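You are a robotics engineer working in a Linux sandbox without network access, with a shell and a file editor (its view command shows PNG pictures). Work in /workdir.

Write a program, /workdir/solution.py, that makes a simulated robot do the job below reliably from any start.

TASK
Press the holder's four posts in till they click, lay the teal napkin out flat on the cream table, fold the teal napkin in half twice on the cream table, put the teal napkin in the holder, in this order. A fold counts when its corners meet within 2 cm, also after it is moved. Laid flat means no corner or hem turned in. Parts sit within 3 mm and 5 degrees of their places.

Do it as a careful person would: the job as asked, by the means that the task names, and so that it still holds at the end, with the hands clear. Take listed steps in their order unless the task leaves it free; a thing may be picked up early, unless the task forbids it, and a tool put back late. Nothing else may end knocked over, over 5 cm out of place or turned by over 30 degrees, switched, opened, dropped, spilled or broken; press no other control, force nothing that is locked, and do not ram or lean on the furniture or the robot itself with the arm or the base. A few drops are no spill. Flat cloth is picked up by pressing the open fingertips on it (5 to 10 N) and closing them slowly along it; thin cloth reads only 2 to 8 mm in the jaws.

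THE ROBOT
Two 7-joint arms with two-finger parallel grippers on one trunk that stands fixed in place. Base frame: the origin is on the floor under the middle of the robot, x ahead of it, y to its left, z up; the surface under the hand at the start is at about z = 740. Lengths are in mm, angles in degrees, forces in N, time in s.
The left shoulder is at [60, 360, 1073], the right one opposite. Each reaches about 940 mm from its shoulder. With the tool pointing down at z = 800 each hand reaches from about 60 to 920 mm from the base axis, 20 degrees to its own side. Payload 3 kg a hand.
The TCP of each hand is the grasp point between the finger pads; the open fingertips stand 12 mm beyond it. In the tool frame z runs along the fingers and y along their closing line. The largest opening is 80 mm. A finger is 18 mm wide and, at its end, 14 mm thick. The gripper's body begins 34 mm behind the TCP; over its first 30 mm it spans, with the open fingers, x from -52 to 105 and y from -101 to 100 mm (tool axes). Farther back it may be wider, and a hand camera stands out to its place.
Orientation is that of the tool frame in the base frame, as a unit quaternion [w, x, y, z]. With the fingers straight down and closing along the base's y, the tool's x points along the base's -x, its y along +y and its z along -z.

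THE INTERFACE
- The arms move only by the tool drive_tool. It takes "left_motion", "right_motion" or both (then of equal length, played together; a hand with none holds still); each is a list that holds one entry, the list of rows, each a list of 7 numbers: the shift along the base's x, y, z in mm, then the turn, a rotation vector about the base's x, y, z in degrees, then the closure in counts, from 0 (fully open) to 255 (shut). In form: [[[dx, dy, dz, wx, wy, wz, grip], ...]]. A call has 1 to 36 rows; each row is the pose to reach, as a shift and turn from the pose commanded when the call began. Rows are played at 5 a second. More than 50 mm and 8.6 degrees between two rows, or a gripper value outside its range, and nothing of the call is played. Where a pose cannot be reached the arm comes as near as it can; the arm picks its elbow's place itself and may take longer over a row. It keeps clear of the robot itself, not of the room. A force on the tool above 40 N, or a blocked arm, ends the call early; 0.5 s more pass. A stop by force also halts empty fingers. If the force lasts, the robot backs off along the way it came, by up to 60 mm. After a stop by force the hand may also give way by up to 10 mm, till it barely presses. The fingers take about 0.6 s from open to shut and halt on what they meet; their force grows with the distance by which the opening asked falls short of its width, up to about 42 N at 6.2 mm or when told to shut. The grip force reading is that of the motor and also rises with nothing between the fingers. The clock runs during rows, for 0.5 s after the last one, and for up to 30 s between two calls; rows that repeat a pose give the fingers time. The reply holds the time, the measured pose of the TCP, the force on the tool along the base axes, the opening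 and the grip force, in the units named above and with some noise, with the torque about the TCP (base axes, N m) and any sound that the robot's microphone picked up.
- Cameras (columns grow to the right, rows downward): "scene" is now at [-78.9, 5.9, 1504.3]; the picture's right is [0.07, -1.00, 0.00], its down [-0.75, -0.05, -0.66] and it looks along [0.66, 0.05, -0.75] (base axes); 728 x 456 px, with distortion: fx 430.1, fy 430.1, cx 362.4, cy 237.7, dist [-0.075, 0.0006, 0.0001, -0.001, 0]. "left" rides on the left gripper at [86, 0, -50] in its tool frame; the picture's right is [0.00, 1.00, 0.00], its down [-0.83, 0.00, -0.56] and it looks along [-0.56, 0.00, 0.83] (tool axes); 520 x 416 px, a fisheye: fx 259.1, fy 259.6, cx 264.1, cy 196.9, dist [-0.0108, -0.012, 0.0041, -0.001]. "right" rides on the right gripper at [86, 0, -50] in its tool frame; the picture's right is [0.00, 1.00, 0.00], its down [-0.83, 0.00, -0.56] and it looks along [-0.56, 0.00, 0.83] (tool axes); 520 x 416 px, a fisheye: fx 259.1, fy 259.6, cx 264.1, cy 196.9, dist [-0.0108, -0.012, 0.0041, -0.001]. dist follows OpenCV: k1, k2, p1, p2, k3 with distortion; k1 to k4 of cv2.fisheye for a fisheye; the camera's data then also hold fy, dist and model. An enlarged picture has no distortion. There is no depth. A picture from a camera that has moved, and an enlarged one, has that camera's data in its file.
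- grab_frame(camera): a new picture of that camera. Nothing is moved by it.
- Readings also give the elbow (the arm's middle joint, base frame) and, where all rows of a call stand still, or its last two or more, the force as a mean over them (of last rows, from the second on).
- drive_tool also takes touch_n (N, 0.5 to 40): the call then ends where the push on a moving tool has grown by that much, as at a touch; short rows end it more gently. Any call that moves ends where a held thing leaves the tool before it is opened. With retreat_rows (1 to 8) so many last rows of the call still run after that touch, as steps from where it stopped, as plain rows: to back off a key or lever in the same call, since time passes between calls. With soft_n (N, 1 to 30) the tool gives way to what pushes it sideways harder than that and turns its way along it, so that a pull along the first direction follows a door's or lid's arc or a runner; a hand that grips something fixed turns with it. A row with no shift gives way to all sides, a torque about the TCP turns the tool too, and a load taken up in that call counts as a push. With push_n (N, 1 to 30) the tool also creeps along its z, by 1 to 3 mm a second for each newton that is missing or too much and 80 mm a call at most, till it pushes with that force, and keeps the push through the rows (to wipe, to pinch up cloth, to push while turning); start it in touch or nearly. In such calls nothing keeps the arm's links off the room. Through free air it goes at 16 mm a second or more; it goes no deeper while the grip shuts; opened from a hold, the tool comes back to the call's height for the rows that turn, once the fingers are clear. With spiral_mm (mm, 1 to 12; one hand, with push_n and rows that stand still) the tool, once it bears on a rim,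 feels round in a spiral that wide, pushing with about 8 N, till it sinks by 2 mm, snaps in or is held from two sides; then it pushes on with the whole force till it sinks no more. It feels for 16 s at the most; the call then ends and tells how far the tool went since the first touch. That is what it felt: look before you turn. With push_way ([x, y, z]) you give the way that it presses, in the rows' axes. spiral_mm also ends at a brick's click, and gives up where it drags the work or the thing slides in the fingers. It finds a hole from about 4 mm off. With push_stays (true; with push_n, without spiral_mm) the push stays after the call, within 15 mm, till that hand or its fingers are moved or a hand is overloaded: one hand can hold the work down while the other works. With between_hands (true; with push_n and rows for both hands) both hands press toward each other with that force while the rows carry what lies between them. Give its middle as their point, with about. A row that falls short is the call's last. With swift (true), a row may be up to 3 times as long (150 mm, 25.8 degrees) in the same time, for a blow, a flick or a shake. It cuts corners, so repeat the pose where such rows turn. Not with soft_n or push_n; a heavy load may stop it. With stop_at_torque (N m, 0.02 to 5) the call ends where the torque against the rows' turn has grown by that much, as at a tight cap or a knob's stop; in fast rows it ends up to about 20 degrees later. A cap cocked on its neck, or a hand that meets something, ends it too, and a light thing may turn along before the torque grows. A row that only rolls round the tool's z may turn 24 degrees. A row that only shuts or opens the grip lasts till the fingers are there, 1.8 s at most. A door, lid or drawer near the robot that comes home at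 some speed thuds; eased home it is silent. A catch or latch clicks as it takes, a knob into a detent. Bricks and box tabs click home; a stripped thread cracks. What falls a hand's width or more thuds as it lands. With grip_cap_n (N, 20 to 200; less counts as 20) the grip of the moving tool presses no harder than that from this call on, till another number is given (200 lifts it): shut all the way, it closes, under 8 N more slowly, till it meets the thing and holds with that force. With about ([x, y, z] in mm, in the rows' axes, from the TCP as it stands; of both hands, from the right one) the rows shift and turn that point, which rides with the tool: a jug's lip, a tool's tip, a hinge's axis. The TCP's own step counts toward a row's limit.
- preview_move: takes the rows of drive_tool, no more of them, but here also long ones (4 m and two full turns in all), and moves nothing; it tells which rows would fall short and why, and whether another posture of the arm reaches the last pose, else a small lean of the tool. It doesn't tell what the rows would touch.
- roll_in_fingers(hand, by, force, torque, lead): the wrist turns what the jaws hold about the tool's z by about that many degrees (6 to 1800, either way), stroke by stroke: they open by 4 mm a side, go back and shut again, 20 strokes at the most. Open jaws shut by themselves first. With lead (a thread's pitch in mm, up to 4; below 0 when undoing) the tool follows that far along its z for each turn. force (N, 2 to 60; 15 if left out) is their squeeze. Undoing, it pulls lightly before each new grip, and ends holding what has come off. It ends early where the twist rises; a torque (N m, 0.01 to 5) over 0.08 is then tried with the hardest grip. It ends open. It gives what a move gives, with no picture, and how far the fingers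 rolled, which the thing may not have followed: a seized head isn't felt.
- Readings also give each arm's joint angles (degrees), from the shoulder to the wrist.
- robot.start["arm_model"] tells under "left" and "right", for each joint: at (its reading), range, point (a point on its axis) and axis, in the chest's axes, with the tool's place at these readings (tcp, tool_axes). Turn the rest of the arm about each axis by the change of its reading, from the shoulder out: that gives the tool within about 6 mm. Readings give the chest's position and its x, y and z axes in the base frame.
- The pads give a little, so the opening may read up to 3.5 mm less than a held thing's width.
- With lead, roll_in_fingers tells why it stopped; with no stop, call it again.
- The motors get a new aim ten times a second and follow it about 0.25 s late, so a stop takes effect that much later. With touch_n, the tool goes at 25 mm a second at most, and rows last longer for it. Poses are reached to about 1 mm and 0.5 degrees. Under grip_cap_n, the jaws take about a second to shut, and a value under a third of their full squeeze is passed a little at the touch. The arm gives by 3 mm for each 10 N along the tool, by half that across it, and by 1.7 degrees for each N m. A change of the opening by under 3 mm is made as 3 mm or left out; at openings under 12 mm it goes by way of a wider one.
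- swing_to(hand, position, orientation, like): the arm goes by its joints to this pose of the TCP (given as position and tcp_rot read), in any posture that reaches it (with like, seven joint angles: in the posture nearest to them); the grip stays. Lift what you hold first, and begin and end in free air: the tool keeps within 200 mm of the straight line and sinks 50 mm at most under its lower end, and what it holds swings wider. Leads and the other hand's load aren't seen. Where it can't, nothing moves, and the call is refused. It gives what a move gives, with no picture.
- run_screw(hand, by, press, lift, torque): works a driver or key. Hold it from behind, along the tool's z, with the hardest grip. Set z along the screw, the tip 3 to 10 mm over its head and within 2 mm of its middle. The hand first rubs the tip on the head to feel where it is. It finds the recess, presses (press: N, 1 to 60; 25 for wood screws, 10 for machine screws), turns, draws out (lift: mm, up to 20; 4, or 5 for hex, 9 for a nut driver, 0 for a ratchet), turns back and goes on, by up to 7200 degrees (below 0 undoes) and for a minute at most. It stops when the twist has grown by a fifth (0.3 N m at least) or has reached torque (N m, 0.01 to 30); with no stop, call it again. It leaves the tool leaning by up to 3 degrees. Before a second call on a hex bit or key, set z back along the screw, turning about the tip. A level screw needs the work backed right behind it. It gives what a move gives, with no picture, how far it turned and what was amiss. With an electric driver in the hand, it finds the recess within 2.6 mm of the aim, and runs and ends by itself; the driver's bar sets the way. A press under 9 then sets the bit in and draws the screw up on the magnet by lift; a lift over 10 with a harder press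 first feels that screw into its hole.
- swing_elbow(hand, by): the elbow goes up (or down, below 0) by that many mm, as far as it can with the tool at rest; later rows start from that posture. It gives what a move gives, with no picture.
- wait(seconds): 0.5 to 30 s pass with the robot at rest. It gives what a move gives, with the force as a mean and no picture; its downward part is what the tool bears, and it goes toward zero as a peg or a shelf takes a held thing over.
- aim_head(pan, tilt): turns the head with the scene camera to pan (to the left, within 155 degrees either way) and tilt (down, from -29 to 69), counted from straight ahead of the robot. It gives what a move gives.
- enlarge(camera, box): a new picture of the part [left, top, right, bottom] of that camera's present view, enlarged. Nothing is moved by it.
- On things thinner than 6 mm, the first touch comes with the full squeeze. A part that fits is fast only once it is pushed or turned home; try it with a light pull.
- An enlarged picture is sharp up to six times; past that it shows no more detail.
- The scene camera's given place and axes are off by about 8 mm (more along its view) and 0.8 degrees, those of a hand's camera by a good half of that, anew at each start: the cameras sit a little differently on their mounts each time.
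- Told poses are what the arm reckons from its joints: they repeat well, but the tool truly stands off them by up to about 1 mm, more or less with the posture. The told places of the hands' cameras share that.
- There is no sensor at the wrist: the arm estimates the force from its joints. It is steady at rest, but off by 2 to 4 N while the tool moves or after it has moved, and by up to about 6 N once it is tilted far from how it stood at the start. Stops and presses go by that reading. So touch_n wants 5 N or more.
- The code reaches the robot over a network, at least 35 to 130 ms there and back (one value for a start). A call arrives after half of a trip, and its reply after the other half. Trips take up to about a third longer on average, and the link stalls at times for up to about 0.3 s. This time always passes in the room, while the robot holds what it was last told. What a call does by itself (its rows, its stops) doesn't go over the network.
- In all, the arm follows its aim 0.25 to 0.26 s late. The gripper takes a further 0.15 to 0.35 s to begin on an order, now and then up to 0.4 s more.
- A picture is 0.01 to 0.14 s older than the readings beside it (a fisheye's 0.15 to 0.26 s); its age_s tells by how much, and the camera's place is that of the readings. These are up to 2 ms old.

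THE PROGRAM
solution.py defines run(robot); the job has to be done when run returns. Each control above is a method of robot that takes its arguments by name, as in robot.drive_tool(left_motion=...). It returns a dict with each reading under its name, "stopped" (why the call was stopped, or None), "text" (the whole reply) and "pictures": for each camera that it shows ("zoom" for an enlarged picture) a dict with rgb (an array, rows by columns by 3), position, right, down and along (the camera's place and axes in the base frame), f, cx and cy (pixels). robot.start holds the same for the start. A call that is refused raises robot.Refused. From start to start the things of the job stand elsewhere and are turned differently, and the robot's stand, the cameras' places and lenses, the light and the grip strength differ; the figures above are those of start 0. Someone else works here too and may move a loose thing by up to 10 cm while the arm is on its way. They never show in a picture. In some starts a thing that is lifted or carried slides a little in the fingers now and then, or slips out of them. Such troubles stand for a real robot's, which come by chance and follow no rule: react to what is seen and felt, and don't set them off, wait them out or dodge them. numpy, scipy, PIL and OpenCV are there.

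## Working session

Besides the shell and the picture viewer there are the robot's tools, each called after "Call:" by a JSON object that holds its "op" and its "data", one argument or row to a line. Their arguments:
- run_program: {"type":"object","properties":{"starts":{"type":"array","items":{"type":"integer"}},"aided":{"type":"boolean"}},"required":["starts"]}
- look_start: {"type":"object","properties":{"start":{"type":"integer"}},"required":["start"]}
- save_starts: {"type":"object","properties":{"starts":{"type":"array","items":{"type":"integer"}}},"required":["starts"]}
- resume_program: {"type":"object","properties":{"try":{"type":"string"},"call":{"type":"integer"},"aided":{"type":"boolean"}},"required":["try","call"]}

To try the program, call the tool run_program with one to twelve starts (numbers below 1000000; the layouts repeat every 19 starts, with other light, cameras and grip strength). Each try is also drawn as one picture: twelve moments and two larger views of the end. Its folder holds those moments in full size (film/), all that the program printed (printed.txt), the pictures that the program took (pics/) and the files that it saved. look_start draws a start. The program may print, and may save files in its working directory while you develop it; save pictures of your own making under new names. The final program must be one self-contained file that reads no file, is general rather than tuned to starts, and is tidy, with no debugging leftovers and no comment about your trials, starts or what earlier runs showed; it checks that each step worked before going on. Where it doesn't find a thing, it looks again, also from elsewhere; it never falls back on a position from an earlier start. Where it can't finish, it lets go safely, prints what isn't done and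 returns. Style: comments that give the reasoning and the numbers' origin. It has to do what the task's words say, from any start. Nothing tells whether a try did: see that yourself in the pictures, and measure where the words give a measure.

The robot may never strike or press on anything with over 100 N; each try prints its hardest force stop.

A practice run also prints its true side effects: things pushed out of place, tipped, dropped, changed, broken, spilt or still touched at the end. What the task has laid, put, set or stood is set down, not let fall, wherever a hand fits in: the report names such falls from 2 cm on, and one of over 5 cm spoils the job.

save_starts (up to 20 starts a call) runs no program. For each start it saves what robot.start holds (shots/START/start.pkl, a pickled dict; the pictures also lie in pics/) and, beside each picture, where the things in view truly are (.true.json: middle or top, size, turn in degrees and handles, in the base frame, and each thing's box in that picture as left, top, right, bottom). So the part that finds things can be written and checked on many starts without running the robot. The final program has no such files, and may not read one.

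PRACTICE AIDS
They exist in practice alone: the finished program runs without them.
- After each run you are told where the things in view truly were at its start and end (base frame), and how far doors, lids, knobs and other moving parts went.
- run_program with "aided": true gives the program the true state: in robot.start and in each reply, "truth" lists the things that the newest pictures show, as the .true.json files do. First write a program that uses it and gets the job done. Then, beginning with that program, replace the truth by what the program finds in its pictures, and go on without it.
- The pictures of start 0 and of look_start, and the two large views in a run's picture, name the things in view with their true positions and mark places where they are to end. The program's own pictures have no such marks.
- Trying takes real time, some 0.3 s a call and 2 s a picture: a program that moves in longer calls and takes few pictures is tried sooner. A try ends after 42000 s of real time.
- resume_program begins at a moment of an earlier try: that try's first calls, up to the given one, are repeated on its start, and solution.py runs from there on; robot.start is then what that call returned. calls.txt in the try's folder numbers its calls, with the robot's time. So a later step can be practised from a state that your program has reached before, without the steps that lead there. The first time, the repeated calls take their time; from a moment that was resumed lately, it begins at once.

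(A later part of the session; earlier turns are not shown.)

```bash
cd /workdir && sed -i 's/for ang in (24,36)/for ang in (28,35,41)/' /tmp/t8.py && python3 src/build.py z0.py && time python3 /tmp/t8.py 2>&1 | cut -c1-220
```

```text
2707 lines
0 375 148 [[-40, -40, -40, -29], [-40, -40, -40, -29], [-40, -40, -40, -29], [-39, -39, -39, -28], [-39, -39, -39, -28], [-39, -39, -39, -28], [-41, -41, -33, -30]]
1 327 99 [[-40, -40, -40, -29], [-40, -40, -40, -29], [-40, -40, -40, -29], [-38, -38, -38, -28], [-41, -41, -33, -30], [-39, -39, -39, -28], [-40, -40, -40, -29]]
2 223 136 [[-40, -40, -40, -29], [-40, -40, -40, -29], [-40, -40, -40, -29], [-39, -39, -39, -28], [-40, -40, -32, -29], [-40, -40, -40, -29], [-40, -40, -40, -29]]
3 275 125 [[-40, -40, -40, -29], [-40, -40, -40, -29], [-40, -40, -40, -29], [-39, -39, -39, -28], [-40, -40, -40, -29], [-40, -40, -32, -29], [-39, -39, -39, -28]]
5 275 74 [[-40, -40, -40, -29], [-40, -40, -40, -29], [-40, -40, -40, -29], [-39, -39, -39, -28], [-39, -39, -39, -28], [-41, -41, -33, -30], [-39, -39, -39, -28]]
7 223 193 [[-40, -40, -40, -29], [-40, -40, -40, -29], [-40, -40, -40, -29], [-40, -40, -40, -29], [-40, -40, -40, -29], [-39, -39, -39, -28], [-40, -40, -32, -29]]
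8 327 80 [[-40, -40, -40, -29], [-40, -40, -40, -29], [-40, -40, -40, -29], [-40, -40, -40, -29], [-39, -39, -39, -28], [-40, -40, -40, -29], [-40, -40, -40, -29]]
13 427 73 [[-40, -40, -40, -29], [-40, -40, -40, -29], [-40, -40, -40, -29], [-41, -41, -33, -22], [-39, -39, -39, -28], [-40, -40, -24, -21], [-39, -39, -39, -28]]
15 223 83 [[-40, -40, -40, -29], [-40, -40, -40, -29], [-40, -40, -40, -29], [-41, -41, -33, -30], [-40, -40, -40, -29], [-40, -40, -40, -29], [-39, -39, -39, -28]]
16 223 100 [[-40, -40, -40, -29], [-40, -40, -40, -29], [-40, -40, -40, -29], [-41, -41, -33, -30], [-40, -40, -40, -29], [-41, -41, -33, -30], [-39, -39, -39, -28]]
17 427 79 [[-40, -40, -40, -29], [-40, -40, -40, -29], [-40, -40, -40, -29], [-40, -40, -40, -29], [-39, -39, -39, -28], [-41, -41, -33, -30], [-39, -39, -39, -28]]
11 427 78 [[-40, -40, -40, -29], [-40, -40, -40, -29], [-40, -40, -40, -29], [-39, -39, -39, -28], [-38, -38, -38, -27], [-39, -39, -39, -28], [-41, -33, -25, -22]]
18 427 97 [[-40, -40, -40, -29], [-40, -40, -40, -29], [-40, -40, -40, -29], [-41, -41, -33, -30], [-39, -39, -39, -28], [-40, -40, -32, -29], [-39, -39, -39, -28]]
real	0m2.123s
user	0m2.211s
sys	0m0.060s
```

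```bash
cd /workdir && cat /tmp/t21.py | head -40; time python3 /tmp/t21.py 2>&1 | cut -c1-250 | tail -16
```

```text
import sys; sys.path.insert(0,'/tmp')
from off import *
from dev import *
class O:
    def __init__(s,box,length,width): s.box,s.length,s.width=np.array(box,float),length,width
    side=m.Outline.side
room=room_for('055_start11'); room.seated={0,1,2,3}
for tx,ty in ((770,20),(720,70),(670,20),(620,70),(570,20),(570,70),(570,120)):
    room.table=np.array([tx,ty,0.]); room.block=np.array([tx-50,ty+370,0.]); n=m.Napkin(room); H=n.hands; plan=H.plan; R=room
    room.holder=np.array([750,ty-353,0.])
    def pl(P,route):
        p=plan(P,route); print('   ',p and {h[0]:(q.p[:2].round().tolist(),round(q.yaw),round(q.tilt)) for h,q in p.items()})
        if p is None:
            S={h:H.stances(h,q) for h,q in P.items()}; print('   ',{h:len(s) for h,s in S.items()}); k=0
            for a in S['left']:
                for b in S['right']:
                    ps=dict(left=a[1],right=b[1]); w=H.apart(list(ps.values())) and route(m.Hold(ps))
                    if w and k<2: k+=1; print('    ',ps,[(i,s and {h:(q,round(R.wall_gap(q)),round(R.leeway(q,0))) for h,q in s.items() if not R.clear(h,q,0.)}) for i,s in enumerate(w) if not s or not all(R.clear(h,q,0.) for h,q in s.items())])
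    H.plan=pl; print('table',tx,ty,n.spot)
    n.fold_first(O([max(tx-100,610),ty+65,0],372,372))
    for d in (-15,25): n.fold_second(O([n.spot[0]+d/2,n.spot[1]-d,30],372,186))
    hem=n.spot+186*m.heading(30); c=hem-(m.dist(hem,m.SHOULDER['right'][:2])-765+93)*m.heading(30); room.holder=np.array([580,c[1]-282,0])
    n.load(O([*c,30],186,186))
table 770 20 [655.  80.]
Traceback (most recent call last):
  File "/tmp/t21.py", line 20, in <module>
    n.fold_first(O([max(tx-100,610),ty+65,0],372,372))
    ~~~~~~~~~~~~^^^^^^^^^^^^^^^^^^^^^^^^^^^^^^^^^^^^^^
  File "/tmp/sol_dev.py", line 2469, in fold_first
    foot += np.random.default_rng(int(self.rig.now['time_s'] * 10)).choice([-3, 0, 3]); log(' foot', foot)  # DEV
                                      ^^^^^^^^^^^^
AttributeError: 'R' object has no attribute 'now'
real	0m0.537s
user	0m0.695s
sys	0m0.048s
```

```bash
cd /workdir && time python3 /tmp/mock.py /tmp/m1.py 2>&1 | cut -c1-200 | tail -30; cat /tmp/mk.sh; sed -n 1,148p src/z48.py
```

```text
hem True
tips True
tip True
True True True
None
21.237579345703125
3.9495849609375
False
#!/bin/bash
# usage: mk.sh STATE_RUN helper.py <<< body
cd /workdir; { cat src/$2; cat; } > src/z99.py; python3 src/build.py z99.py state=$1
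def gp(n,tag,a=None):
    rig=n.rig; rig.look('scene'); C=corners(rig); a=heading(SLANT+90) if a is None else a
    F=np.array([at(a,0),at(left_of(a),0),UP]); log('  ##'+tag,'max',round(max(dist(a,b) for a in C for b in C)),[(F@(c-at(C[0],740))).round().astype(int).tolist() for c in C],'t',rig.now['time_s'])
def rel(n,tag,pic=False):
    rig=n.rig; v=rig.look('scene'); C=corners(rig); H=n.hands
    hold=Hold(H.poses()); F=np.array([at(heading(hold.angle),0),at(heading(hold.angle+90),0),UP])
    log('  @'+tag,'max',round(max(dist(a,b) for a in C for b in C)),[rig.width(h) for h in H.pinches],[(F@(c-rig.pose('left').p)).round().astype(int).tolist() for c in C])
    if pic:
        P=[p.p for p in H.poses().values()]+list(C)
        keep(n.room,'p',rig.enlarge(v,[p+[a,b,0] for p in P for a in (-60,60) for b in (-60,60)]))
def to_hang(n,o):
    class Stop(Exception): pass
    H=n.hands; carry=H.carry
    def c(way,speed,rest=1):
        carry(way,speed,rest); raise Stop
    H.carry=c
    try: n.fold_second(o)
    except Stop: return True
    finally: H.carry=carry
def lay(n,tag,marks,origin,angle,speed=90,pic=False):
    """marks: (s, v, z, lean)"""
    H=n.hands; hold=Hold(H.poses()); a=heading(angle); W=[]
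    for s,v,z,lean in marks:
        P=hold.poses(origin+s*a+v*left_of(a),TOUCH_Z+z,angle)
        if not P: return log('no pose',tag,s,z)
        if lean: P={h:Pose(p.p,p.yaw,p.lean+(lean-p.lean@a)*a) for h,p in P.items()}
        W.append(P)
    up=hold.poses(hold.middle,TOUCH_Z+205,hold.angle)
    if not n.rig.can_follow([up]+W): return log('preview no',tag)
    H.carry([up,W[0]],150,rest=6); rel(n,'   hang',pic); H.carry(W[1:],speed,rest=3); rel(n,tag,pic)
def lay_swift(n,tag,marks,k,origin,angle,pic=False):
    H=n.hands; hold=Hold(H.poses()); a=heading(angle); W=[hold.poses(origin+s*a+v*left_of(a),TOUCH_Z+z,angle) for s,v,z,_ in marks]
    H.carry([hold.poses(hold.middle,TOUCH_Z+205,hold.angle),W[0]],150,rest=8); rel(n,'   hang',pic)
    n.rig.play({h:[(w[h],0.0) for w in W[1:k+1]] for h in HANDS},swift=True); H.carry(W[k+1:],90,rest=3); rel(n,tag,pic)
def marks_way(n,marks,origin,angle):
    hold=Hold(n.hands.poses()); a=heading(angle)
    return [hold.poses(origin-b*a,TOUCH_Z+z,angle,l) for b,z,l in marks]
def open_front(H,ahead,jaws):
    H.work_jaws(jaws,{h:jaws/2*ahead for h in HANDS})
def close_front(H,ahead,jaws,push):
    H.work_jaws(0.0,{h:-jaws/2*ahead for h in HANDS},push)
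def ptrial(n,k,push,jaws,rows=10,off=0.0,insets=(20,168),tilt=9,first=False,stages=None,ease=False):
    """k: node line from the rear end"""
    H=n.hands; rig=n.rig; rig.look('scene'); C=corners(rig)[:,:2]
    a=heading(30); s=C@a; rear,front=C[s<s.mean()].mean(0),C[s>s.mean()].mean(0); a=unit(front-rear); line=left_of(a); ang=angle_of(a)
    rim=(rear+front)/2 if k==8 else rear+(23.4*k-1.5)*a if k<8 else front-(23.4*(16-k)-1.5)*a
    rim=rim+off*a+3*line
    pin={h:Pinch(rim-d*line,ang+90,jaws,push=push) for h,d in zip(HANDS,insets)}
    P={h:tilted(at(pin[h].place,TABLE_Z+dip(tilt)),ang-90*SIDE[h],tilt) for h in HANDS}
    if first: H.hover(pin,P)
    H.pinches=pin; H.raked={h:0 for h in HANDS}
    rig.go({h:p.moved(40*UP) for h,p in P.items()},opening=jaws,speed=150); rig.go({h:p.moved(8*UP) for h,p in P.items()},speed=60)
    H.press(7.0,HANDS)
    if push>7: H.press(push,HANDS)
    def d(tag,pic=False):
        v=rig.look('left')
        if pic: keep(n.room,'p',v,'left')
        D=corners(rig)
        if D is None: rig.look('scene'); D=corners(rig)
        return f"{tag} {((D[:,:2]-C)@np.array([a,line]).T).round().astype(int).tolist()}"
    out=[]
    if stages: stages(H,rig,jaws,push)
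    else: rig.play({h:[(rig.pose(h),w) for w in [*np.linspace(jaws,0,rows+1)[1:],0,0]] for h in HANDS},push_n=push,push_way=STRAIGHT_DOWN)
    out.append(d('shut',True)); pass
    if ease: H.shift(6*UP,speed=4); out.append(d('eased'))
    rig.go({h:Pose(rig.pose(h).p+20*UP,p.yaw,p.lean) for h,p in P.items()},speed=60); out.append(d('up',True))
    log(f'T k{k} push {push} jaws {jaws} rows {rows} off {off}',[rig.width(h) for h in HANDS],[rig.now[h+'_grasp_force'] for h in HANDS],*out)
    H.shift(-17*UP,speed=60); H.work_jaws(jaws+6,{h:np.zeros(2) for h in HANDS},7.0); H.shift(40*UP,speed=100)
def to_first_carry(n,f,o,go=True):
    class Stop(Exception): pass
    H=n.hands; carry=H.carry
    def c(way,speed,rest=1):
        raise Stop
    H.carry=c
    try: f(o)
    except Stop: return True
    finally: H.carry=carry
def land(n,tag,marks,k,origin,speed=70,hang=False):
    """marks (s,z,lean); first k after the start are swift"""
    H=n.hands; hold=Hold(H.poses()); ang=30; a=heading(ang); W=[hold.poses(origin+s*a,TOUCH_Z+z,ang,l) for s,z,l in marks]
    H.carry([hold.poses(origin+(marks[0][0]+10)*a,TOUCH_Z+200,ang,marks[0][2]),W[0]],150,rest=5)
    if hang: rel(n,'   hang',True)
    if k: n.rig.play({h:[(w[h],0.0) for w in W[1:k+1]] for h in HANDS},swift=True)
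    H.carry(W[k+1:],speed,rest=1); rel(n,tag); keep(n.room,'q',n.rig.look('left'),'left')
def squeeze(end,cap=None,rows=6):
    def f(H,rig,jaws,push):
        rig.set_jaws(HANDS,end,rows=rows,rest=1,**(dict(grip_cap_n=cap) if cap else {})); log('   end',end,'cap',cap,[rig.width(h) for h in HANDS],[rig.now[h+'_grasp_force'] for h in HANDS],rig.now['time_s'])
    return f
def steps(n,tag,marks,end,first=0):
    H=n.hands; hold=Hold(H.poses())
    for i,(b,z,l) in enumerate(marks):
        H.carry([hold.poses(end-[b,0],TOUCH_Z+z,0,l)],90)
        if i>=first: rel(n,f'{tag} {b} {z} {l}')
    keep(n.room,'q',n.rig.look('left'),'left')
def two(mid,lift=1.5):
    def f(H,rig,jaws,push):
        rig.set_jaws(HANDS,mid,rows=5,rest=1); z=[rig.pose(h).p[2] for h in HANDS]; F=[rig.force(h)[2] for h in HANDS]
        H.shift((0.45*push+lift)*UP,speed=15); log('   mid',[rig.width(h) for h in HANDS],F,[round(rig.pose(h).p[2]-a,1) for h,a in zip(HANDS,z)],[rig.force(h)[2] for h in HANDS])
        rig.set_jaws(HANDS,0.0,rows=5,rest=3)
    return f
def jaw(n,h='left',tag='j'):
    r=n.rig.note(n.rig.robot.enlarge(camera=h,box=[204,215,324,335])); keep(n.room,tag,View(r['pictures']['zoom']),h)
def rl(n,tag):
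    rig=n.rig; rig.look('scene'); C=corners(rig); H=n.hands
    hold=Hold(H.poses()); F=np.array([at(heading(hold.angle),0),at(heading(hold.angle+90),0),UP]); R=(C-rig.pose('left').p)@F.T
    log('  @'+tag,'max',round(max(dist(a,b) for a in C for b in C)),[rig.width(h) for h in H.pinches],R.round().astype(int).tolist(),np.linalg.norm(R,axis=1).round(),rig.now['time_s'])
def side_pic(n):
    rig=n.rig; v=rig.look('scene'); C=corners(rig); P=[p.p for p in n.hands.poses().values()]+list(C)
    keep(n.room,'j',rig.enlarge(v,[p+[a,b,0] for p in P for a in (-40,40) for b in (-50,50)]))
def relay(n,tag,marks,end,pics=True,first=False,speed=90):
    H=n.hands; hold=Hold(H.poses()); W=[hold.poses(end-[b,0],TOUCH_Z+z,0,l) for b,z,l in marks]
    H.carry((hold.lift_way(end-[130,0],TOUCH_Z+200) if first else [hold.poses(end-[130,0],TOUCH_Z+200,0)])+W[:1],120,rest=4); rl(n,'   hang')
    H.carry(W[1:],speed); rl(n,tag)
    if pics: jaw(n); side_pic(n)
def smooth(n,place,ang,z=TABLE_Z,push=6.0,jaws=50):
    H=n.hands; rig=n.rig; a=heading(ang)
    pin={'left':Pinch(place,ang+90,jaws)}; P={'left':Pose(at(place,z+TIP+3),ang-90)}
    H.hover(pin,P); H.descend({'left':P['left'].moved(12*UP)}); H.press(push,['left'])
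    H.work_jaws(80,{'left':-(80-jaws)/2*a},push); keep(n.room,'j',rig.look('left'),'left'); H.rise()
def iron(n,o,inset=7,push=10.0,spots=(-45,45,-136,136)):
    H=n.hands; rig=n.rig; room=n.room; a=o.side(0)[0]; out,w=o.side(angle_of(a)-90); last=None
    for s in spots:
        place=o.box[:2]+(w-inset)*out+s*a; pin=Pinch(place,angle_of(out),80.0,tilts=(0,8,-8,16,-16,24,-24))
        opts=sorted(((c+5*(h!=last),h,p) for h in HANDS for c,p in H.stances(h,pin)),key=lambda x:x[0])
        if not opts: log('no stance',s); continue
        _,h,p=opts[0]; H.pinches={h:pin}
        if h!=last: room.park(); room.travel(h,p.at_height(TRAVEL_Z),opening=0.0)
        rig.go({h:p.moved(35*UP)},opening=0.0,rest=3); H.descend({h:p.moved(10*UP)}); H.press(7.0,[h]); H.work_jaws(80,{h:np.zeros(2)},push); H.shift(35*UP,speed=100)
        log('iron',s,h,p,rig.now['time_s']); last=h
def mpinch(n,depths=(5,164),tilts=(3,9),jaws=47,push=12,mode='pos',first=True,bow=0,hands=HANDS):
    H=n.hands; rig=n.rig; rig.look('scene'); C=corners(rig)[:,:2]
    a=heading(30); s=C@a; rear,front=C[s<s.mean()].mean(0),C[s>s.mean()].mean(0); a=unit(front-rear); line=left_of(a); ang=angle_of(a); rim=(rear+front)/2
    def PP(rim):
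        pin={h:Pinch(rim-d*line,ang+90,jaws,push=push) for h,d in zip(HANDS,depths) if h in hands}
        return pin,{h:tilted(at(pin[h].place,TABLE_Z+dip(t)),ang-90*SIDE[h],t) for h,t in zip(HANDS,tilts) if h in hands}
    pin,P=PP(rim)
    if first: H.hover(pin,P)
    else: rig.go({h:p.at_height(TRAVEL_Z) for h,p in P.items()},opening=jaws,rest=2)
    v=rig.look('left'); e=find_edge(v,n.room.cream['left'],rim,-line); pin,P=PP(rim-e*line); H.pinches=pin; H.raked={h:0 for h in HANDS}
    rig.go({h:p.moved(30*UP) for h,p in P.items()},speed=200); rig.go({h:p.moved(8*UP) for h,p in P.items()},speed=60); H.press(min(push,7.0),hands)
    if push>7: H.press(push,hands)
    jaw(n)
    if mode=='pos': rig.set_jaws(hands,0.0,rows=7)
    else: H.work_jaws(0.0,{h:np.zeros(2) for h in hands},push)
    rig.go({h:Pose(rig.pose(h).p+20*UP,p.yaw,p.lean) for h,p in P.items()},speed=60); log('edge',e); jaw(n); rl(n,'held'); return line
def margin(n,by=16):
    H=n.hands; line=mpinch(n,depths=(5,164),push=5,hands=['left'])
    H.shift(at(-by*line,0),speed=40); H.shift(-17*UP,speed=60); H.work_jaws(56,{'left':np.zeros(2)},3.0); H.shift(25*UP,speed=100); jaw(n); H.rise()
real	0m11.029s
user	0m19.368s
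sys	0m0.809s
```

```bash
cd /workdir && cat > /tmp/t30.py <<'E'
import sys; sys.path.insert(0,'/tmp')
from off import *
import json
np=m.np
S=json.load(open('/tmp/states.json'))
class O:
    def __init__(s,box,l,w): s.box=np.array(box,float); s.length=l; s.width=w; s.points=m.placed(m.rectangle(l,w),s.box)
    side=m.Outline.side
for k,run in S.items():
  r=room_for(run); r.rig.now={'time_s':1}; r.lane=min(r.lane,165); n=m.Napkin(r); H=n.hands; res=[]
  def sight(o,pin,poses):
      w=R[0](m.Hold(poses)); h=m.Hold(poses)
      res.append([(round(w[-1][x].yaw-m.SLANT-h.yaws[x]),round(w[-1][x].tilt)) for x in m.HANDS]); return None
  R=[0]; plan=H.plan
  def pl(p,route): R[0]=route; return plan(p,route)
  H.plan=pl
  n.sight=sight; m.log=lambda *a: None
  for dx,ang in ((0,0),(10,5),(-10,-5)):
      c=len(res); n.fold_first(O([n.hem_x+186+dx,r.lane,ang],372,372))
      if c==len(res): res.append('FAIL')
  print(k,round(n.near),round(r.lane),res)
E
python3 /tmp/t30.py
/tmp/mk.sh 121_start60 z48.py <<'E'
def run(robot):
    room=Room(robot); restore(room); n=Napkin(room)
    margin(n,13); o=n.see('m'); gaps(n.rig,'m',o.side(0)[0])
    o=n.halve(o,n.fold_second,n.square_misfit)
    log('loaded?',o and n.put_in_holder(o))
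    attempt(room,tidy_up,'x')
    o = n.see("end", HOLDER_Z + 6); gaps(room.rig, "end", heading(0)); log(" end", n.is_loaded(o), room.holder, room.home)
E
```

```text
0 375 148 [[(0, 0), (0, 0)], [(0, 0), (0, 0)], [(0, 0), (0, 0)]]
1 327 99 [[(0, 0), (0, 0)], [(0, 0), (0, 0)], [(0, 0), (0, 0)]]
2 223 136 [[(0, 0), (0, 0)], [(0, 0), (0, 0)], [(0, 0), (0, 0)]]
3 275 125 [[(0, 0), (0, 0)], [(0, 0), (0, 0)], [(0, 0), (0, 0)]]
5 275 74 [[(0, 0), (0, 0)], [(0, 0), (0, 0)], [(0, 0), (0, 0)]]
7 223 165 [[(0, 0), (3, 0)], [(0, 0), (3, 0)], [(0, 0), (3, 0)]]
8 327 80 [[(0, 0), (0, 0)], [(0, 0), (0, 0)], [(0, 0), (0, 0)]]
13 427 73 [[(0, 0), (0, 0)], [(0, 0), (0, 0)], [(0, 0), (0, 0)]]
15 223 83 [[(0, 0), (0, 0)], [(0, 0), (0, 0)], [(0, 0), (0, 0)]]
16 223 100 [[(0, 0), (0, 0)], [(0, 0), (0, 0)], [(0, 0), (0, 0)]]
17 427 79 [[(0, 0), (0, 0)], [(0, 0), (0, 0)], [(0, 0), (0, 0)]]
11 427 78 [[(0, 0), (0, 0)], [(0, 0), (0, 0)], [(0, 0), (0, 0)]]
18 427 97 [[(0, 0), (0, 0)], [(0, 0), (0, 0)], [(0, 0), (0, 0)]]
2867 lines
```

Call:
{"op": "resume_program", "data": {
  "try": "121_start60",
  "call": 391,
  "aided": true
}}

```text
start 60: the program ran to its end; ended at 861 s after 139 calls; force stops 0; side effects: none; picture: runs/145_start60/film.png
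truly, at the start (base frame, mm): napkin holder middle [489.0, -147.0, 749.0], turned 110.0 degrees; beech post middle [389.0, 413.0, 778.0], turned -105.0 degrees; beech post middle [437.0, 400.0, 778.0], turned -105.0 degrees; beech post middle [486.0, 388.0, 778.0], turned -105.0 degrees; beech post middle [534.0, 375.0, 778.0], turned -105.0 degrees; teal napkin middle [570.0, 210.0, 763.0], its own corners [[502.0, 184.0, 741.0], [620.0, 111.0, 742.0], [523.0, 213.0, 777.0], [482.0, 322.0, 741.0]], 18% lying open; cream table top [620.0, 70.0, 740.0], turned -90.0 degrees; holder top [489.0, -147.0, 758.0], turned 110.0 degrees; drilled block middle [462.0, 394.0, 749.0], turned -105.0 degrees
truly, at the end (base frame, mm): napkin holder middle [493.0, -146.0, 749.0], turned 108.0 degrees; beech post middle [531.0, -262.0, 779.0], turned -147.0 degrees; beech post middle [456.0, -30.0, 779.0], turned -138.0 degrees; beech post middle [377.0, -183.0, 779.0], turned -151.0 degrees; beech post middle [609.0, -108.0, 779.0], turned -132.0 degrees; teal napkin middle [503.0, -147.0, 762.0], its own corners [[400.0, -94.0, 760.0], [414.0, -58.0, 759.0], [400.0, -59.0, 759.0], [389.0, -106.0, 761.0]], 27% lying open; cream table top [620.0, 70.0, 740.0], turned -90.0 degrees; holder top [493.0, -146.0, 758.0], turned 108.0 degrees; drink can ring pull middle [553.0, -573.0, 1024.0], turned to -0.0 degrees (shut 0.0, open 100.0); drink can middle [548.0, -570.0, 968.0], turned -120.0 degrees
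truly, parts that move: drink can ring pull turns from 0 (shut) to 100 (open) degrees: -0 at the start, -0 to -0 on the way, -0 at the end
```

```bash
cd /workdir; cut -c1-330 runs/145_start60/log.txt; cat /tmp/r.sh; sed -n 1,30p /tmp/v3.py
```

```text
edge -3.0
  @held max 358 [1.6] [[-121, -106, -30], [101, 135, -30], [119, 137, -30], [-124, -127, -28]] [163. 171. 184. 179.] 661.5
SEE m #3 [654. 125.  30.] 373 188 fill 0.901 cell [0.0, 0.32, 0.96] area 63 C 4 | open 0.5 top 758 hems 326 21 362 22 diag 344 345 z [741 742 741 743] t 678
  #m max 362 [[0, 0, 0], [326, 1, 1], [343, -11, 0], [-19, -12, 2]]
  shift left [0.  1.5] 0.77
  shift right [-3.   1.5] 0.85
  ends left -3.0 11.5 372 -7.25
  ends right -8.5 9.5 372 -9.0
  middle [[-161, 8], [165, 10], [182, -3], [-180, -4]]
      stop: stopped in row 9 (left hand): the held thing left the tool; the commanded pose is now the measured one {'left': <[605.6 197.  754.8] yaw -60 lean [ 4.8 -7.4]>, 'right': <[684.1  59.4 754.6] yaw 120 lean [-4.   7.7]>}
  pinch <[603.8 196.6 753.3] yaw -60 lean [ 4.5 -7.8]> <[682.7  58.5 753.3] yaw 120 lean [-4.5  7.8]> off [1.3 0.2 0.1] [1.1 0.1 0.1] F [5.4 6.7] w [2.2, 1.9] t 703.0
  @held 158 [2.2, 1.9] [[-154, 10, -29], [158, 14, -29], [169, 10, -30], [-168, 1, -28]]
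  left behind 0.0
  @hang 159 [2.2, 1.9] [[-26, 2, -166], [-11, -9, -177], [-13, 9, -183], [-24, 4, -176]]
  @down 159 [2.2, 1.9] [[-163, 1, -18], [-152, 13, -21], [-172, 8, -21], [-172, 2, -18]]
SEE fold_second #13 [545. 150.  -1.] 195 188 fill 0.92 cell [0.0, 0.0, 0.87] area 34 C 2 | open 0.26 top 757 hems 16 20 7 9 diag 12 23 z [744 741 741 744] t 733
  #fold_second max 23 [[-11, -11, 3], [0, 0, 0], [-20, -4, 0], [-20, -10, 3]]
 misfit 10
   holder [ 737.9 -283.3   -4.7] 0.74 [10 63 67 65]
   holder [ 737.9 -283.3   -4.7] 0.74 [10 63 67 65]
  slide: holder [ 737.9 -283.3   -4.7] goal [ 535. -132.    0.] [([740.0, -284.0, 749.0], 0, 85.0)] t 732.7
   post [ 617.4 -273.6] score [0.67, 0.7]
  grip right <[ 617.4 -273.6  792. ] yaw 6 lean [0. 0.]> w 14.1 t 742.4
    slid <[ 617.4 -273.3  792. ] yaw 6 lean [0. 0.]> <[ 414. -132.  792.] yaw 11 lean [0. 0.]> [ 3.2 -3.8 -0.8] [0.41, 0.45, -0.13]
   holder [ 532.9 -161.6  -14. ] 0.71 [64 64 67 67]
  slide: holder [ 532.9 -161.6  -14. ] goal [ 535. -132.    0.] [([534.0, -161.0, 749.0], 0, 76.0)] t 754.0
   post [ 651.  -190.5] score [0.73, 0.76]
  grip right <[ 651.  -190.5  792. ] yaw 9 lean [0. 0.]> w 13.8 t 767.0
    slid <[ 650.3 -190.8  792. ] yaw 9 lean [0. 0.]> <[ 656. -132.  792.] yaw 23 lean [0. 0.]> [ 0.4 -1.5 -0.2] [0.21, 0.21, -0.23]
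   holder [ 534.5 -125.6   -2.8] 0.7 [63 65 67 67]
  slide: holder [ 534.5 -125.6   -2.8] goal [ 535. -132.    0.] [([536.0, -126.0, 749.0], 0, 87.0)] t 776.2
SEE fetched #14 [545. 150.  -1.] 195 188 fill 0.919 cell [0.0, 0.0, 0.86] area 34 C 3 | open 0.26 top 757 hems 16 20 7 9 diag 12 23 z [744 741 741 744] t 776
      untwist -8.6 3.4
  shift left [-10.5   0. ] 0.92
  shift right [-7.5  6. ] 0.91
  ends left -1.5 7.5 195 -1.5
  ends right -1.5 9.5 195 -1.5
  middle [[-173, -9], [-162, 2], [-182, -2], [-182, -8]]
  pinch <[630.2 238.4 753.3] yaw -91 lean [-0.1 -9. ]> <[627.7  79.4 753.3] yaw 89 lean [0.1 9. ]> off [1.6 0.2 0.1] [1.1 0.4 0.1] F [4.9 5.5] w [2.2, 1.9] t 795.6
  @held 158 [2.2, 1.9] [[-152, -1, -31], [-152, 8, -34], [-171, 4, -34], [-170, -6, -29]]
  left behind 0.0
  @hang 159 [1.9, 1.9] [[-26, -20, -164], [-20, 11, -178], [-21, 14, -189], [-32, -29, -181]]
  @down 158 [1.9, 1.9] [[-155, -1, -22], [-131, 28, -24], [-144, 31, -24], [-169, -11, -22]]
SEE loaded #24 [ 546. -134.   80.] 212 202 fill 0.832 cell [0.0, 0.01, 0.8] area 36 C 3 | open 0.27 top 789 hems 38 14 49 17 diag 35 54 z [760 759 759 761] t 820
  #loaded max 54 [[-25, -28, 1], [0, 0, 0], [-13, 5, 0], [-40, -36, 2]]
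loaded? False
   holder [ 534.5 -125.6   -2.9] 0.42 [63 65 67 67]
  slide: holder [ 534.5 -125.6   -2.9] goal [ 489.1 -147.5   20. ] [([536.0, -126.0, 749.0], 0, 87.0)] t 820.3
   post [540.3  -4.3] score [0.76, 0.79]
  grip right <[540.3  -4.3 792. ] yaw 25 lean [0. 0.]> w 13.8 t 833.5
    slid <[540.5  -4.8 792. ] yaw 25 lean [0. 0.]> <[447.7 -33.8 792. ] yaw 48 lean [0. 0.]> [ 1.4  1.  -1.3] [0.0, 0.23, 0.01]
   holder [ 479.  -151.5   14. ] 0.38 [62 64 58 67]
  slide: holder [ 479.  -151.5   14. ] goal [ 489.1 -147.5   20. ] [([479.0, -151.0, 749.0], 0, 104.0)] t 842.7
   post [ 507.2 -269.4] score [0.7, 0.74]
  grip right <[ 507.2 -269.4  792. ] yaw 9 lean [0. 0.]> w 14.1 t 851.7
    slid <[ 508.4 -268.9  792. ] yaw 9 lean [0. 0.]> <[ 530.5 -261.2  792. ] yaw 14 lean [0. 0.]> [ 0.1 -2.6 -1.5] [0.07, -0.12, -0.09]
   holder [ 492.7 -146.    17.9] 0.37 [62 64 67 67]
  slide: holder [ 492.7 -146.    17.9] goal [ 489.1 -147.5   20. ] [([493.0, -146.0, 749.0], 0, 108.0)] t 859.8
SEE end #25 [ 504. -150.  -79.] 217 198 fill 0.825 cell [0.0, 0.01, 0.77] area 35 C 2 | open 0.27 top 789 hems 39 14 48 16 diag 35 54 z [760 759 759 761] t 860
  #end max 54 [[-14, -36, 1], [0, 0, 0], [-14, -1, 0], [-25, -48, 2]]
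 end False [ 492.7 -146.    17.9] [ 489.1 -147.5   20. ]
#!/bin/bash
cd /workdir; r=$(ls -d runs/* | tail -1); r=${r#runs/}; date; echo $r; grep -v "slide\|holder \[\|post \[\|grip right\|slid \|shift\|ends" runs/$r/log.txt | sed 's/<.*> off/off/; s/| open/|/' | cut -c1-220; [ -n "$1" ] && python3 /tmp/v3.py ${2:-4} $r:$1
# usage: v3.py cols run:idx-or-tags ...   raw pictures
import pickle,cv2,numpy as np,sys
cols=int(sys.argv[1]); out=[]; W=1560//cols; Hh=W*4//5
for a in sys.argv[2:]:
  r,idx=a.split(':'); S=pickle.load(open(f'/workdir/runs/{r}/seen.pkl','rb'))
  for i in ([int(i) for i in idx.split(',')] if idx[0].isdigit() else [i for i,d in enumerate(S) if d['tag'] in idx.split(',') or d['tag']+d['camera'][0] in idx.split(',')]):
    im=cv2.resize(cv2.imdecode(S[i]['picture']['rgb'],1)[...,::-1],(W,Hh),interpolation=cv2.INTER_AREA); im=(255*(im/255.)**0.7).astype(np.uint8)
    cv2.putText(im,f"{r} {i} {S[i]['tag']} {S[i]['camera'][0]}",(3,14),0,.5,(0,0,255),1); out.append(im)
while len(out)%cols: out.append(out[0]*0)
cv2.imwrite('/workdir/v/a.png',np.vstack([np.hstack(out[k:k+cols]) for k in range(0,len(out),cols)]))
```

```bash
cd /workdir && python3 /tmp/idx.py 145_start60 2>/dev/null | head -5; python3 /tmp/v3.py 4 145_start60:3,7,9,11,13,15,17,19,20,21,22,24
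```

```text
145_start60 6:heldl 7:heldr 9:hangl 10:hangr 11:downl 12:downr 13:fold_second 17:heldl 18:heldr 20:hangl 21:hangr 22:downl 23:downr 24:loaded
```

View /workdir/v/a.png

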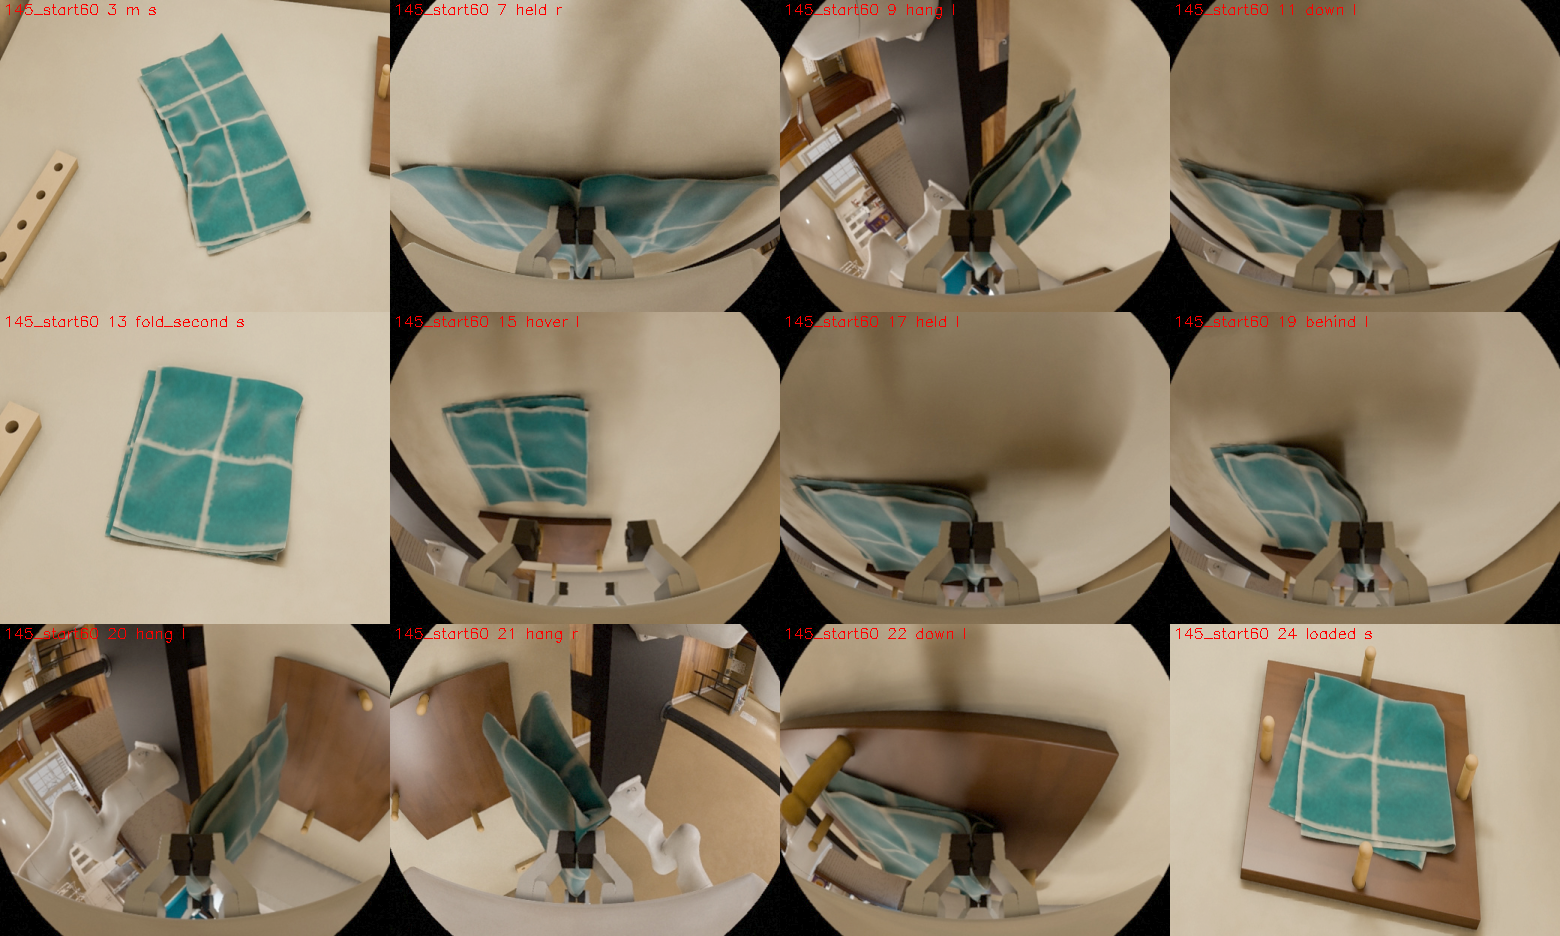

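```bash
cd /workdir && cat /tmp/ld.py | head -30; for f in $(grep -l "#loaded" runs/1[0-4]*/log.txt); do echo "== $f"; awk '/SEE fetched/{p=1} p&&/SEE fetched|ends|middle|@held|@hang|#loaded/{print} /#loaded/{p=0}' $f | sed 's/cell.*hems/hems/' | cut -c1-150; done | head -150
```

```text
import pickle,cv2
def load(r):
    D=pickle.load(open(f'/workdir/runs/{r}/seen.pkl','rb'))
    for d in D:
        if d['picture']['rgb'].ndim<3: d['picture']['rgb']=cv2.imdecode(d['picture']['rgb'],1)
    return D
== runs/102_start49/log.txt
SEE fetched #50 [589.  38.  27.] 189 185 fill 0.937 hems 30 13 6 25 diag 25 10 z [741 747 745 741] t 1323
  @held 152 [7.8, 4.1] [[-118, 15, -30], [-136, -8, -24], [-139, 4, -26], [-138, 2, -30]]
  @hang 153 [7.5, 4.1] [[-1, 12, -141], [-17, -8, -149], [-10, 1, -153], [1, 0, -156]]
  #loaded max 24 [[0, 0, 0], [-19, -13, 8], [-20, -5, 2], [-19, -12, 0]]
== runs/102_start51/log.txt
SEE fetched #79 [590.  44.  26.] 195 186 fill 0.911 hems 10 20 21 12 diag 15 13 z [747 741 741 751] t 1307
  @held 152 [6.2, 4.1] [[-131, 18, -27], [-136, 15, -32], [-120, 22, -32], [-111, 14, -20]]
  @hang 152 [6.0, 4.1] [[-17, 17, -148], [-3, 18, -155], [-2, 17, -162], [-47, 3, -121]]
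  #loaded max 18 [[5, 1, 7], [0, 0, 0], [4, 0, 0], [14, -4, 11]]
== runs/102_start54/log.txt
SEE fetched #68 [533.  15. -68.] 184 183 fill 0.916 hems 23 2 18 13 diag 22 20 z [741 745 744 742] t 1023
  @held 152 [6.5, 3.1] [[-121, 9, -29], [-131, -15, -25], [-131, -10, -27], [-133, 8, -27]]
  @hang 153 [6.3, 3.0] [[0, -9, -167], [-12, -19, -148], [-9, -12, -148], [-4, 7, -155]]
  #loaded max 22 [[0, 0, 0], [3, -12, 5], [6, -8, 2], [2, 10, 1]]
SEE fetched #81 [ 608. -379.  -86.] 199 191 fill 0.883 hems 14 6 20 11 diag 11 24 z [759 764 761 760] t 1187
  #loaded max 24 [[0, 0, 0], [4, -12, 5], [7, -8, 2], [1, 11, 1]]
SEE fetched #86 [ 607. -380.  -84.] 203 188 fill 0.881 hems 14 6 19 10 diag 11 22 z [759 764 761 760] t 1300
  #loaded max 22 [[0, 0, 0], [4, -12, 5], [7, -8, 2], [2, 10, 1]]
== runs/121_start39/log.txt
SEE fetched #84 [604.  50.  26.] 201 186 fill 0.917 hems 30 5 21 9 diag 27 26 z [741 742 742 741] t 1090
  @held 152 [3.9, 3.1] [[-119, 31, -32], [-152, 6, -31], [-148, 8, -31], [-130, 18, -32]]
  @hang 152 [3.9, 3.1] [[-3, 22, -132], [-13, -13, -169], [-8, 3, -172], [1, 14, -155]]
  #loaded max 50 [[0, 0, 0], [-36, -35, 0], [-33, -20, 4], [-12, -12, 0]]
SEE fetched #97 [ 591. -371.    0.] 202 202 fill 0.837 hems 50 15 23 17 diag 39 33 z [759 759 763 759] t 1267
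  #loaded max 50 [[0, 0, 0], [-33, -37, 0], [-31, -23, 4], [-11, -13, 0]]
== runs/121_start57/log.txt
SEE fetched #50 [604.  61.  29.] 198 192 fill 0.904 hems 28 32 13 14 diag 12 41 z [742 741 741 741] t 756
  @held 151 [9.0, 4.0] [[-138, 2, -28], [-152, -25, -30], [-149, 7, -30], [-138, 14, -30]]
  #loaded max 43 [[0, 32, 2], [0, 0, 0], [-14, 32, 0], [-7, 42, 0]]
SEE fetched #59 [594.  55.  32.] 194 193 fill 0.908 hems 32 35 12 12 diag 14 43 z [743 741 741 741] t 794
  @held 152 [4.0, 7.4] [[-100, 18, -27], [-127, -15, -28], [-125, 19, -30], [-118, 23, -30]]
  @hang 152 [4.0, 6.5] [[-7, 14, -127], [-9, -24, -152], [-3, 16, -152], [-2, 16, -154]]
  #loaded max 43 [[17, -5, 3], [-6, -41, 2], [-3, 0, 1], [0, 0, 0]]
SEE fetched #72 [ 595. -317.    2.] 210 193 fill 0.902 hems 42 41 1 19 diag 20 41 z [761 761 759 759] t 962
  #loaded max 42 [[20, -3, 2], [2, -41, 2], [0, 0, 0], [1, 0, 0]]
== runs/122_start60/log.txt
== runs/139_start60/log.txt
SEE fetched #14 [547. 161.  -4.] 198 177 fill 0.912 hems 5 16 9 28 diag 21 24 z [742 741 741 745] t 764
  ends left -4.0 8.0 198 -0.22125244140625
  ends right -0.5 8.0 198 -0.22125244140625
  middle [[-167, 0], [-171, -3], [-184, -12], [-187, -20]]
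  @held 149 [4.2, 2.9] [[-139, 25, -32], [-150, 19, -32], [-163, 10, -32], [-166, 1, -27]]
  @hang 149 [3.8, 2.9] [[-18, 22, -139], [-12, 4, -185], [-13, 6, -185], [-32, -12, -178]]
  #loaded max 51 [[0, 0, 0], [-28, -21, 0], [-31, -16, 1], [-36, -35, 6]]
SEE fetched #28 [ 563. -322.  -87.] 199 191 fill 0.88 hems 35 6 21 51 diag 35 18 z [759 759 760 765] t 872
  no middle None
  #loaded max 51 [[0, 0, 0], [-28, -21, 0], [-31, -16, 1], [-35, -36, 6]]
SEE fetched #33 [ 563. -322.  -86.] 200 191 fill 0.878 hems 35 6 21 51 diag 35 18 z [759 759 760 765] t 920
  no middle None
  #loaded max 51 [[0, 0, 0], [-28, -21, 0], [-31, -16, 1], [-35, -36, 6]]
== runs/145_start60/log.txt
SEE fetched #14 [545. 150.  -1.] 195 188 fill 0.919 hems 16 20 7 9 diag 12 23 z [744 741 741 744] t 776
  ends left -1.5 7.5 195 -1.5
  ends right -1.5 9.5 195 -1.5
  middle [[-173, -9], [-162, 2], [-182, -2], [-182, -8]]
  @held 158 [2.2, 1.9] [[-152, -1, -31], [-152, 8, -34], [-171, 4, -34], [-170, -6, -29]]
  @hang 159 [1.9, 1.9] [[-26, -20, -164], [-20, 11, -178], [-21, 14, -189], [-32, -29, -181]]
  #loaded max 54 [[-25, -28, 1], [0, 0, 0], [-13, 5, 0], [-40, -36, 2]]
```

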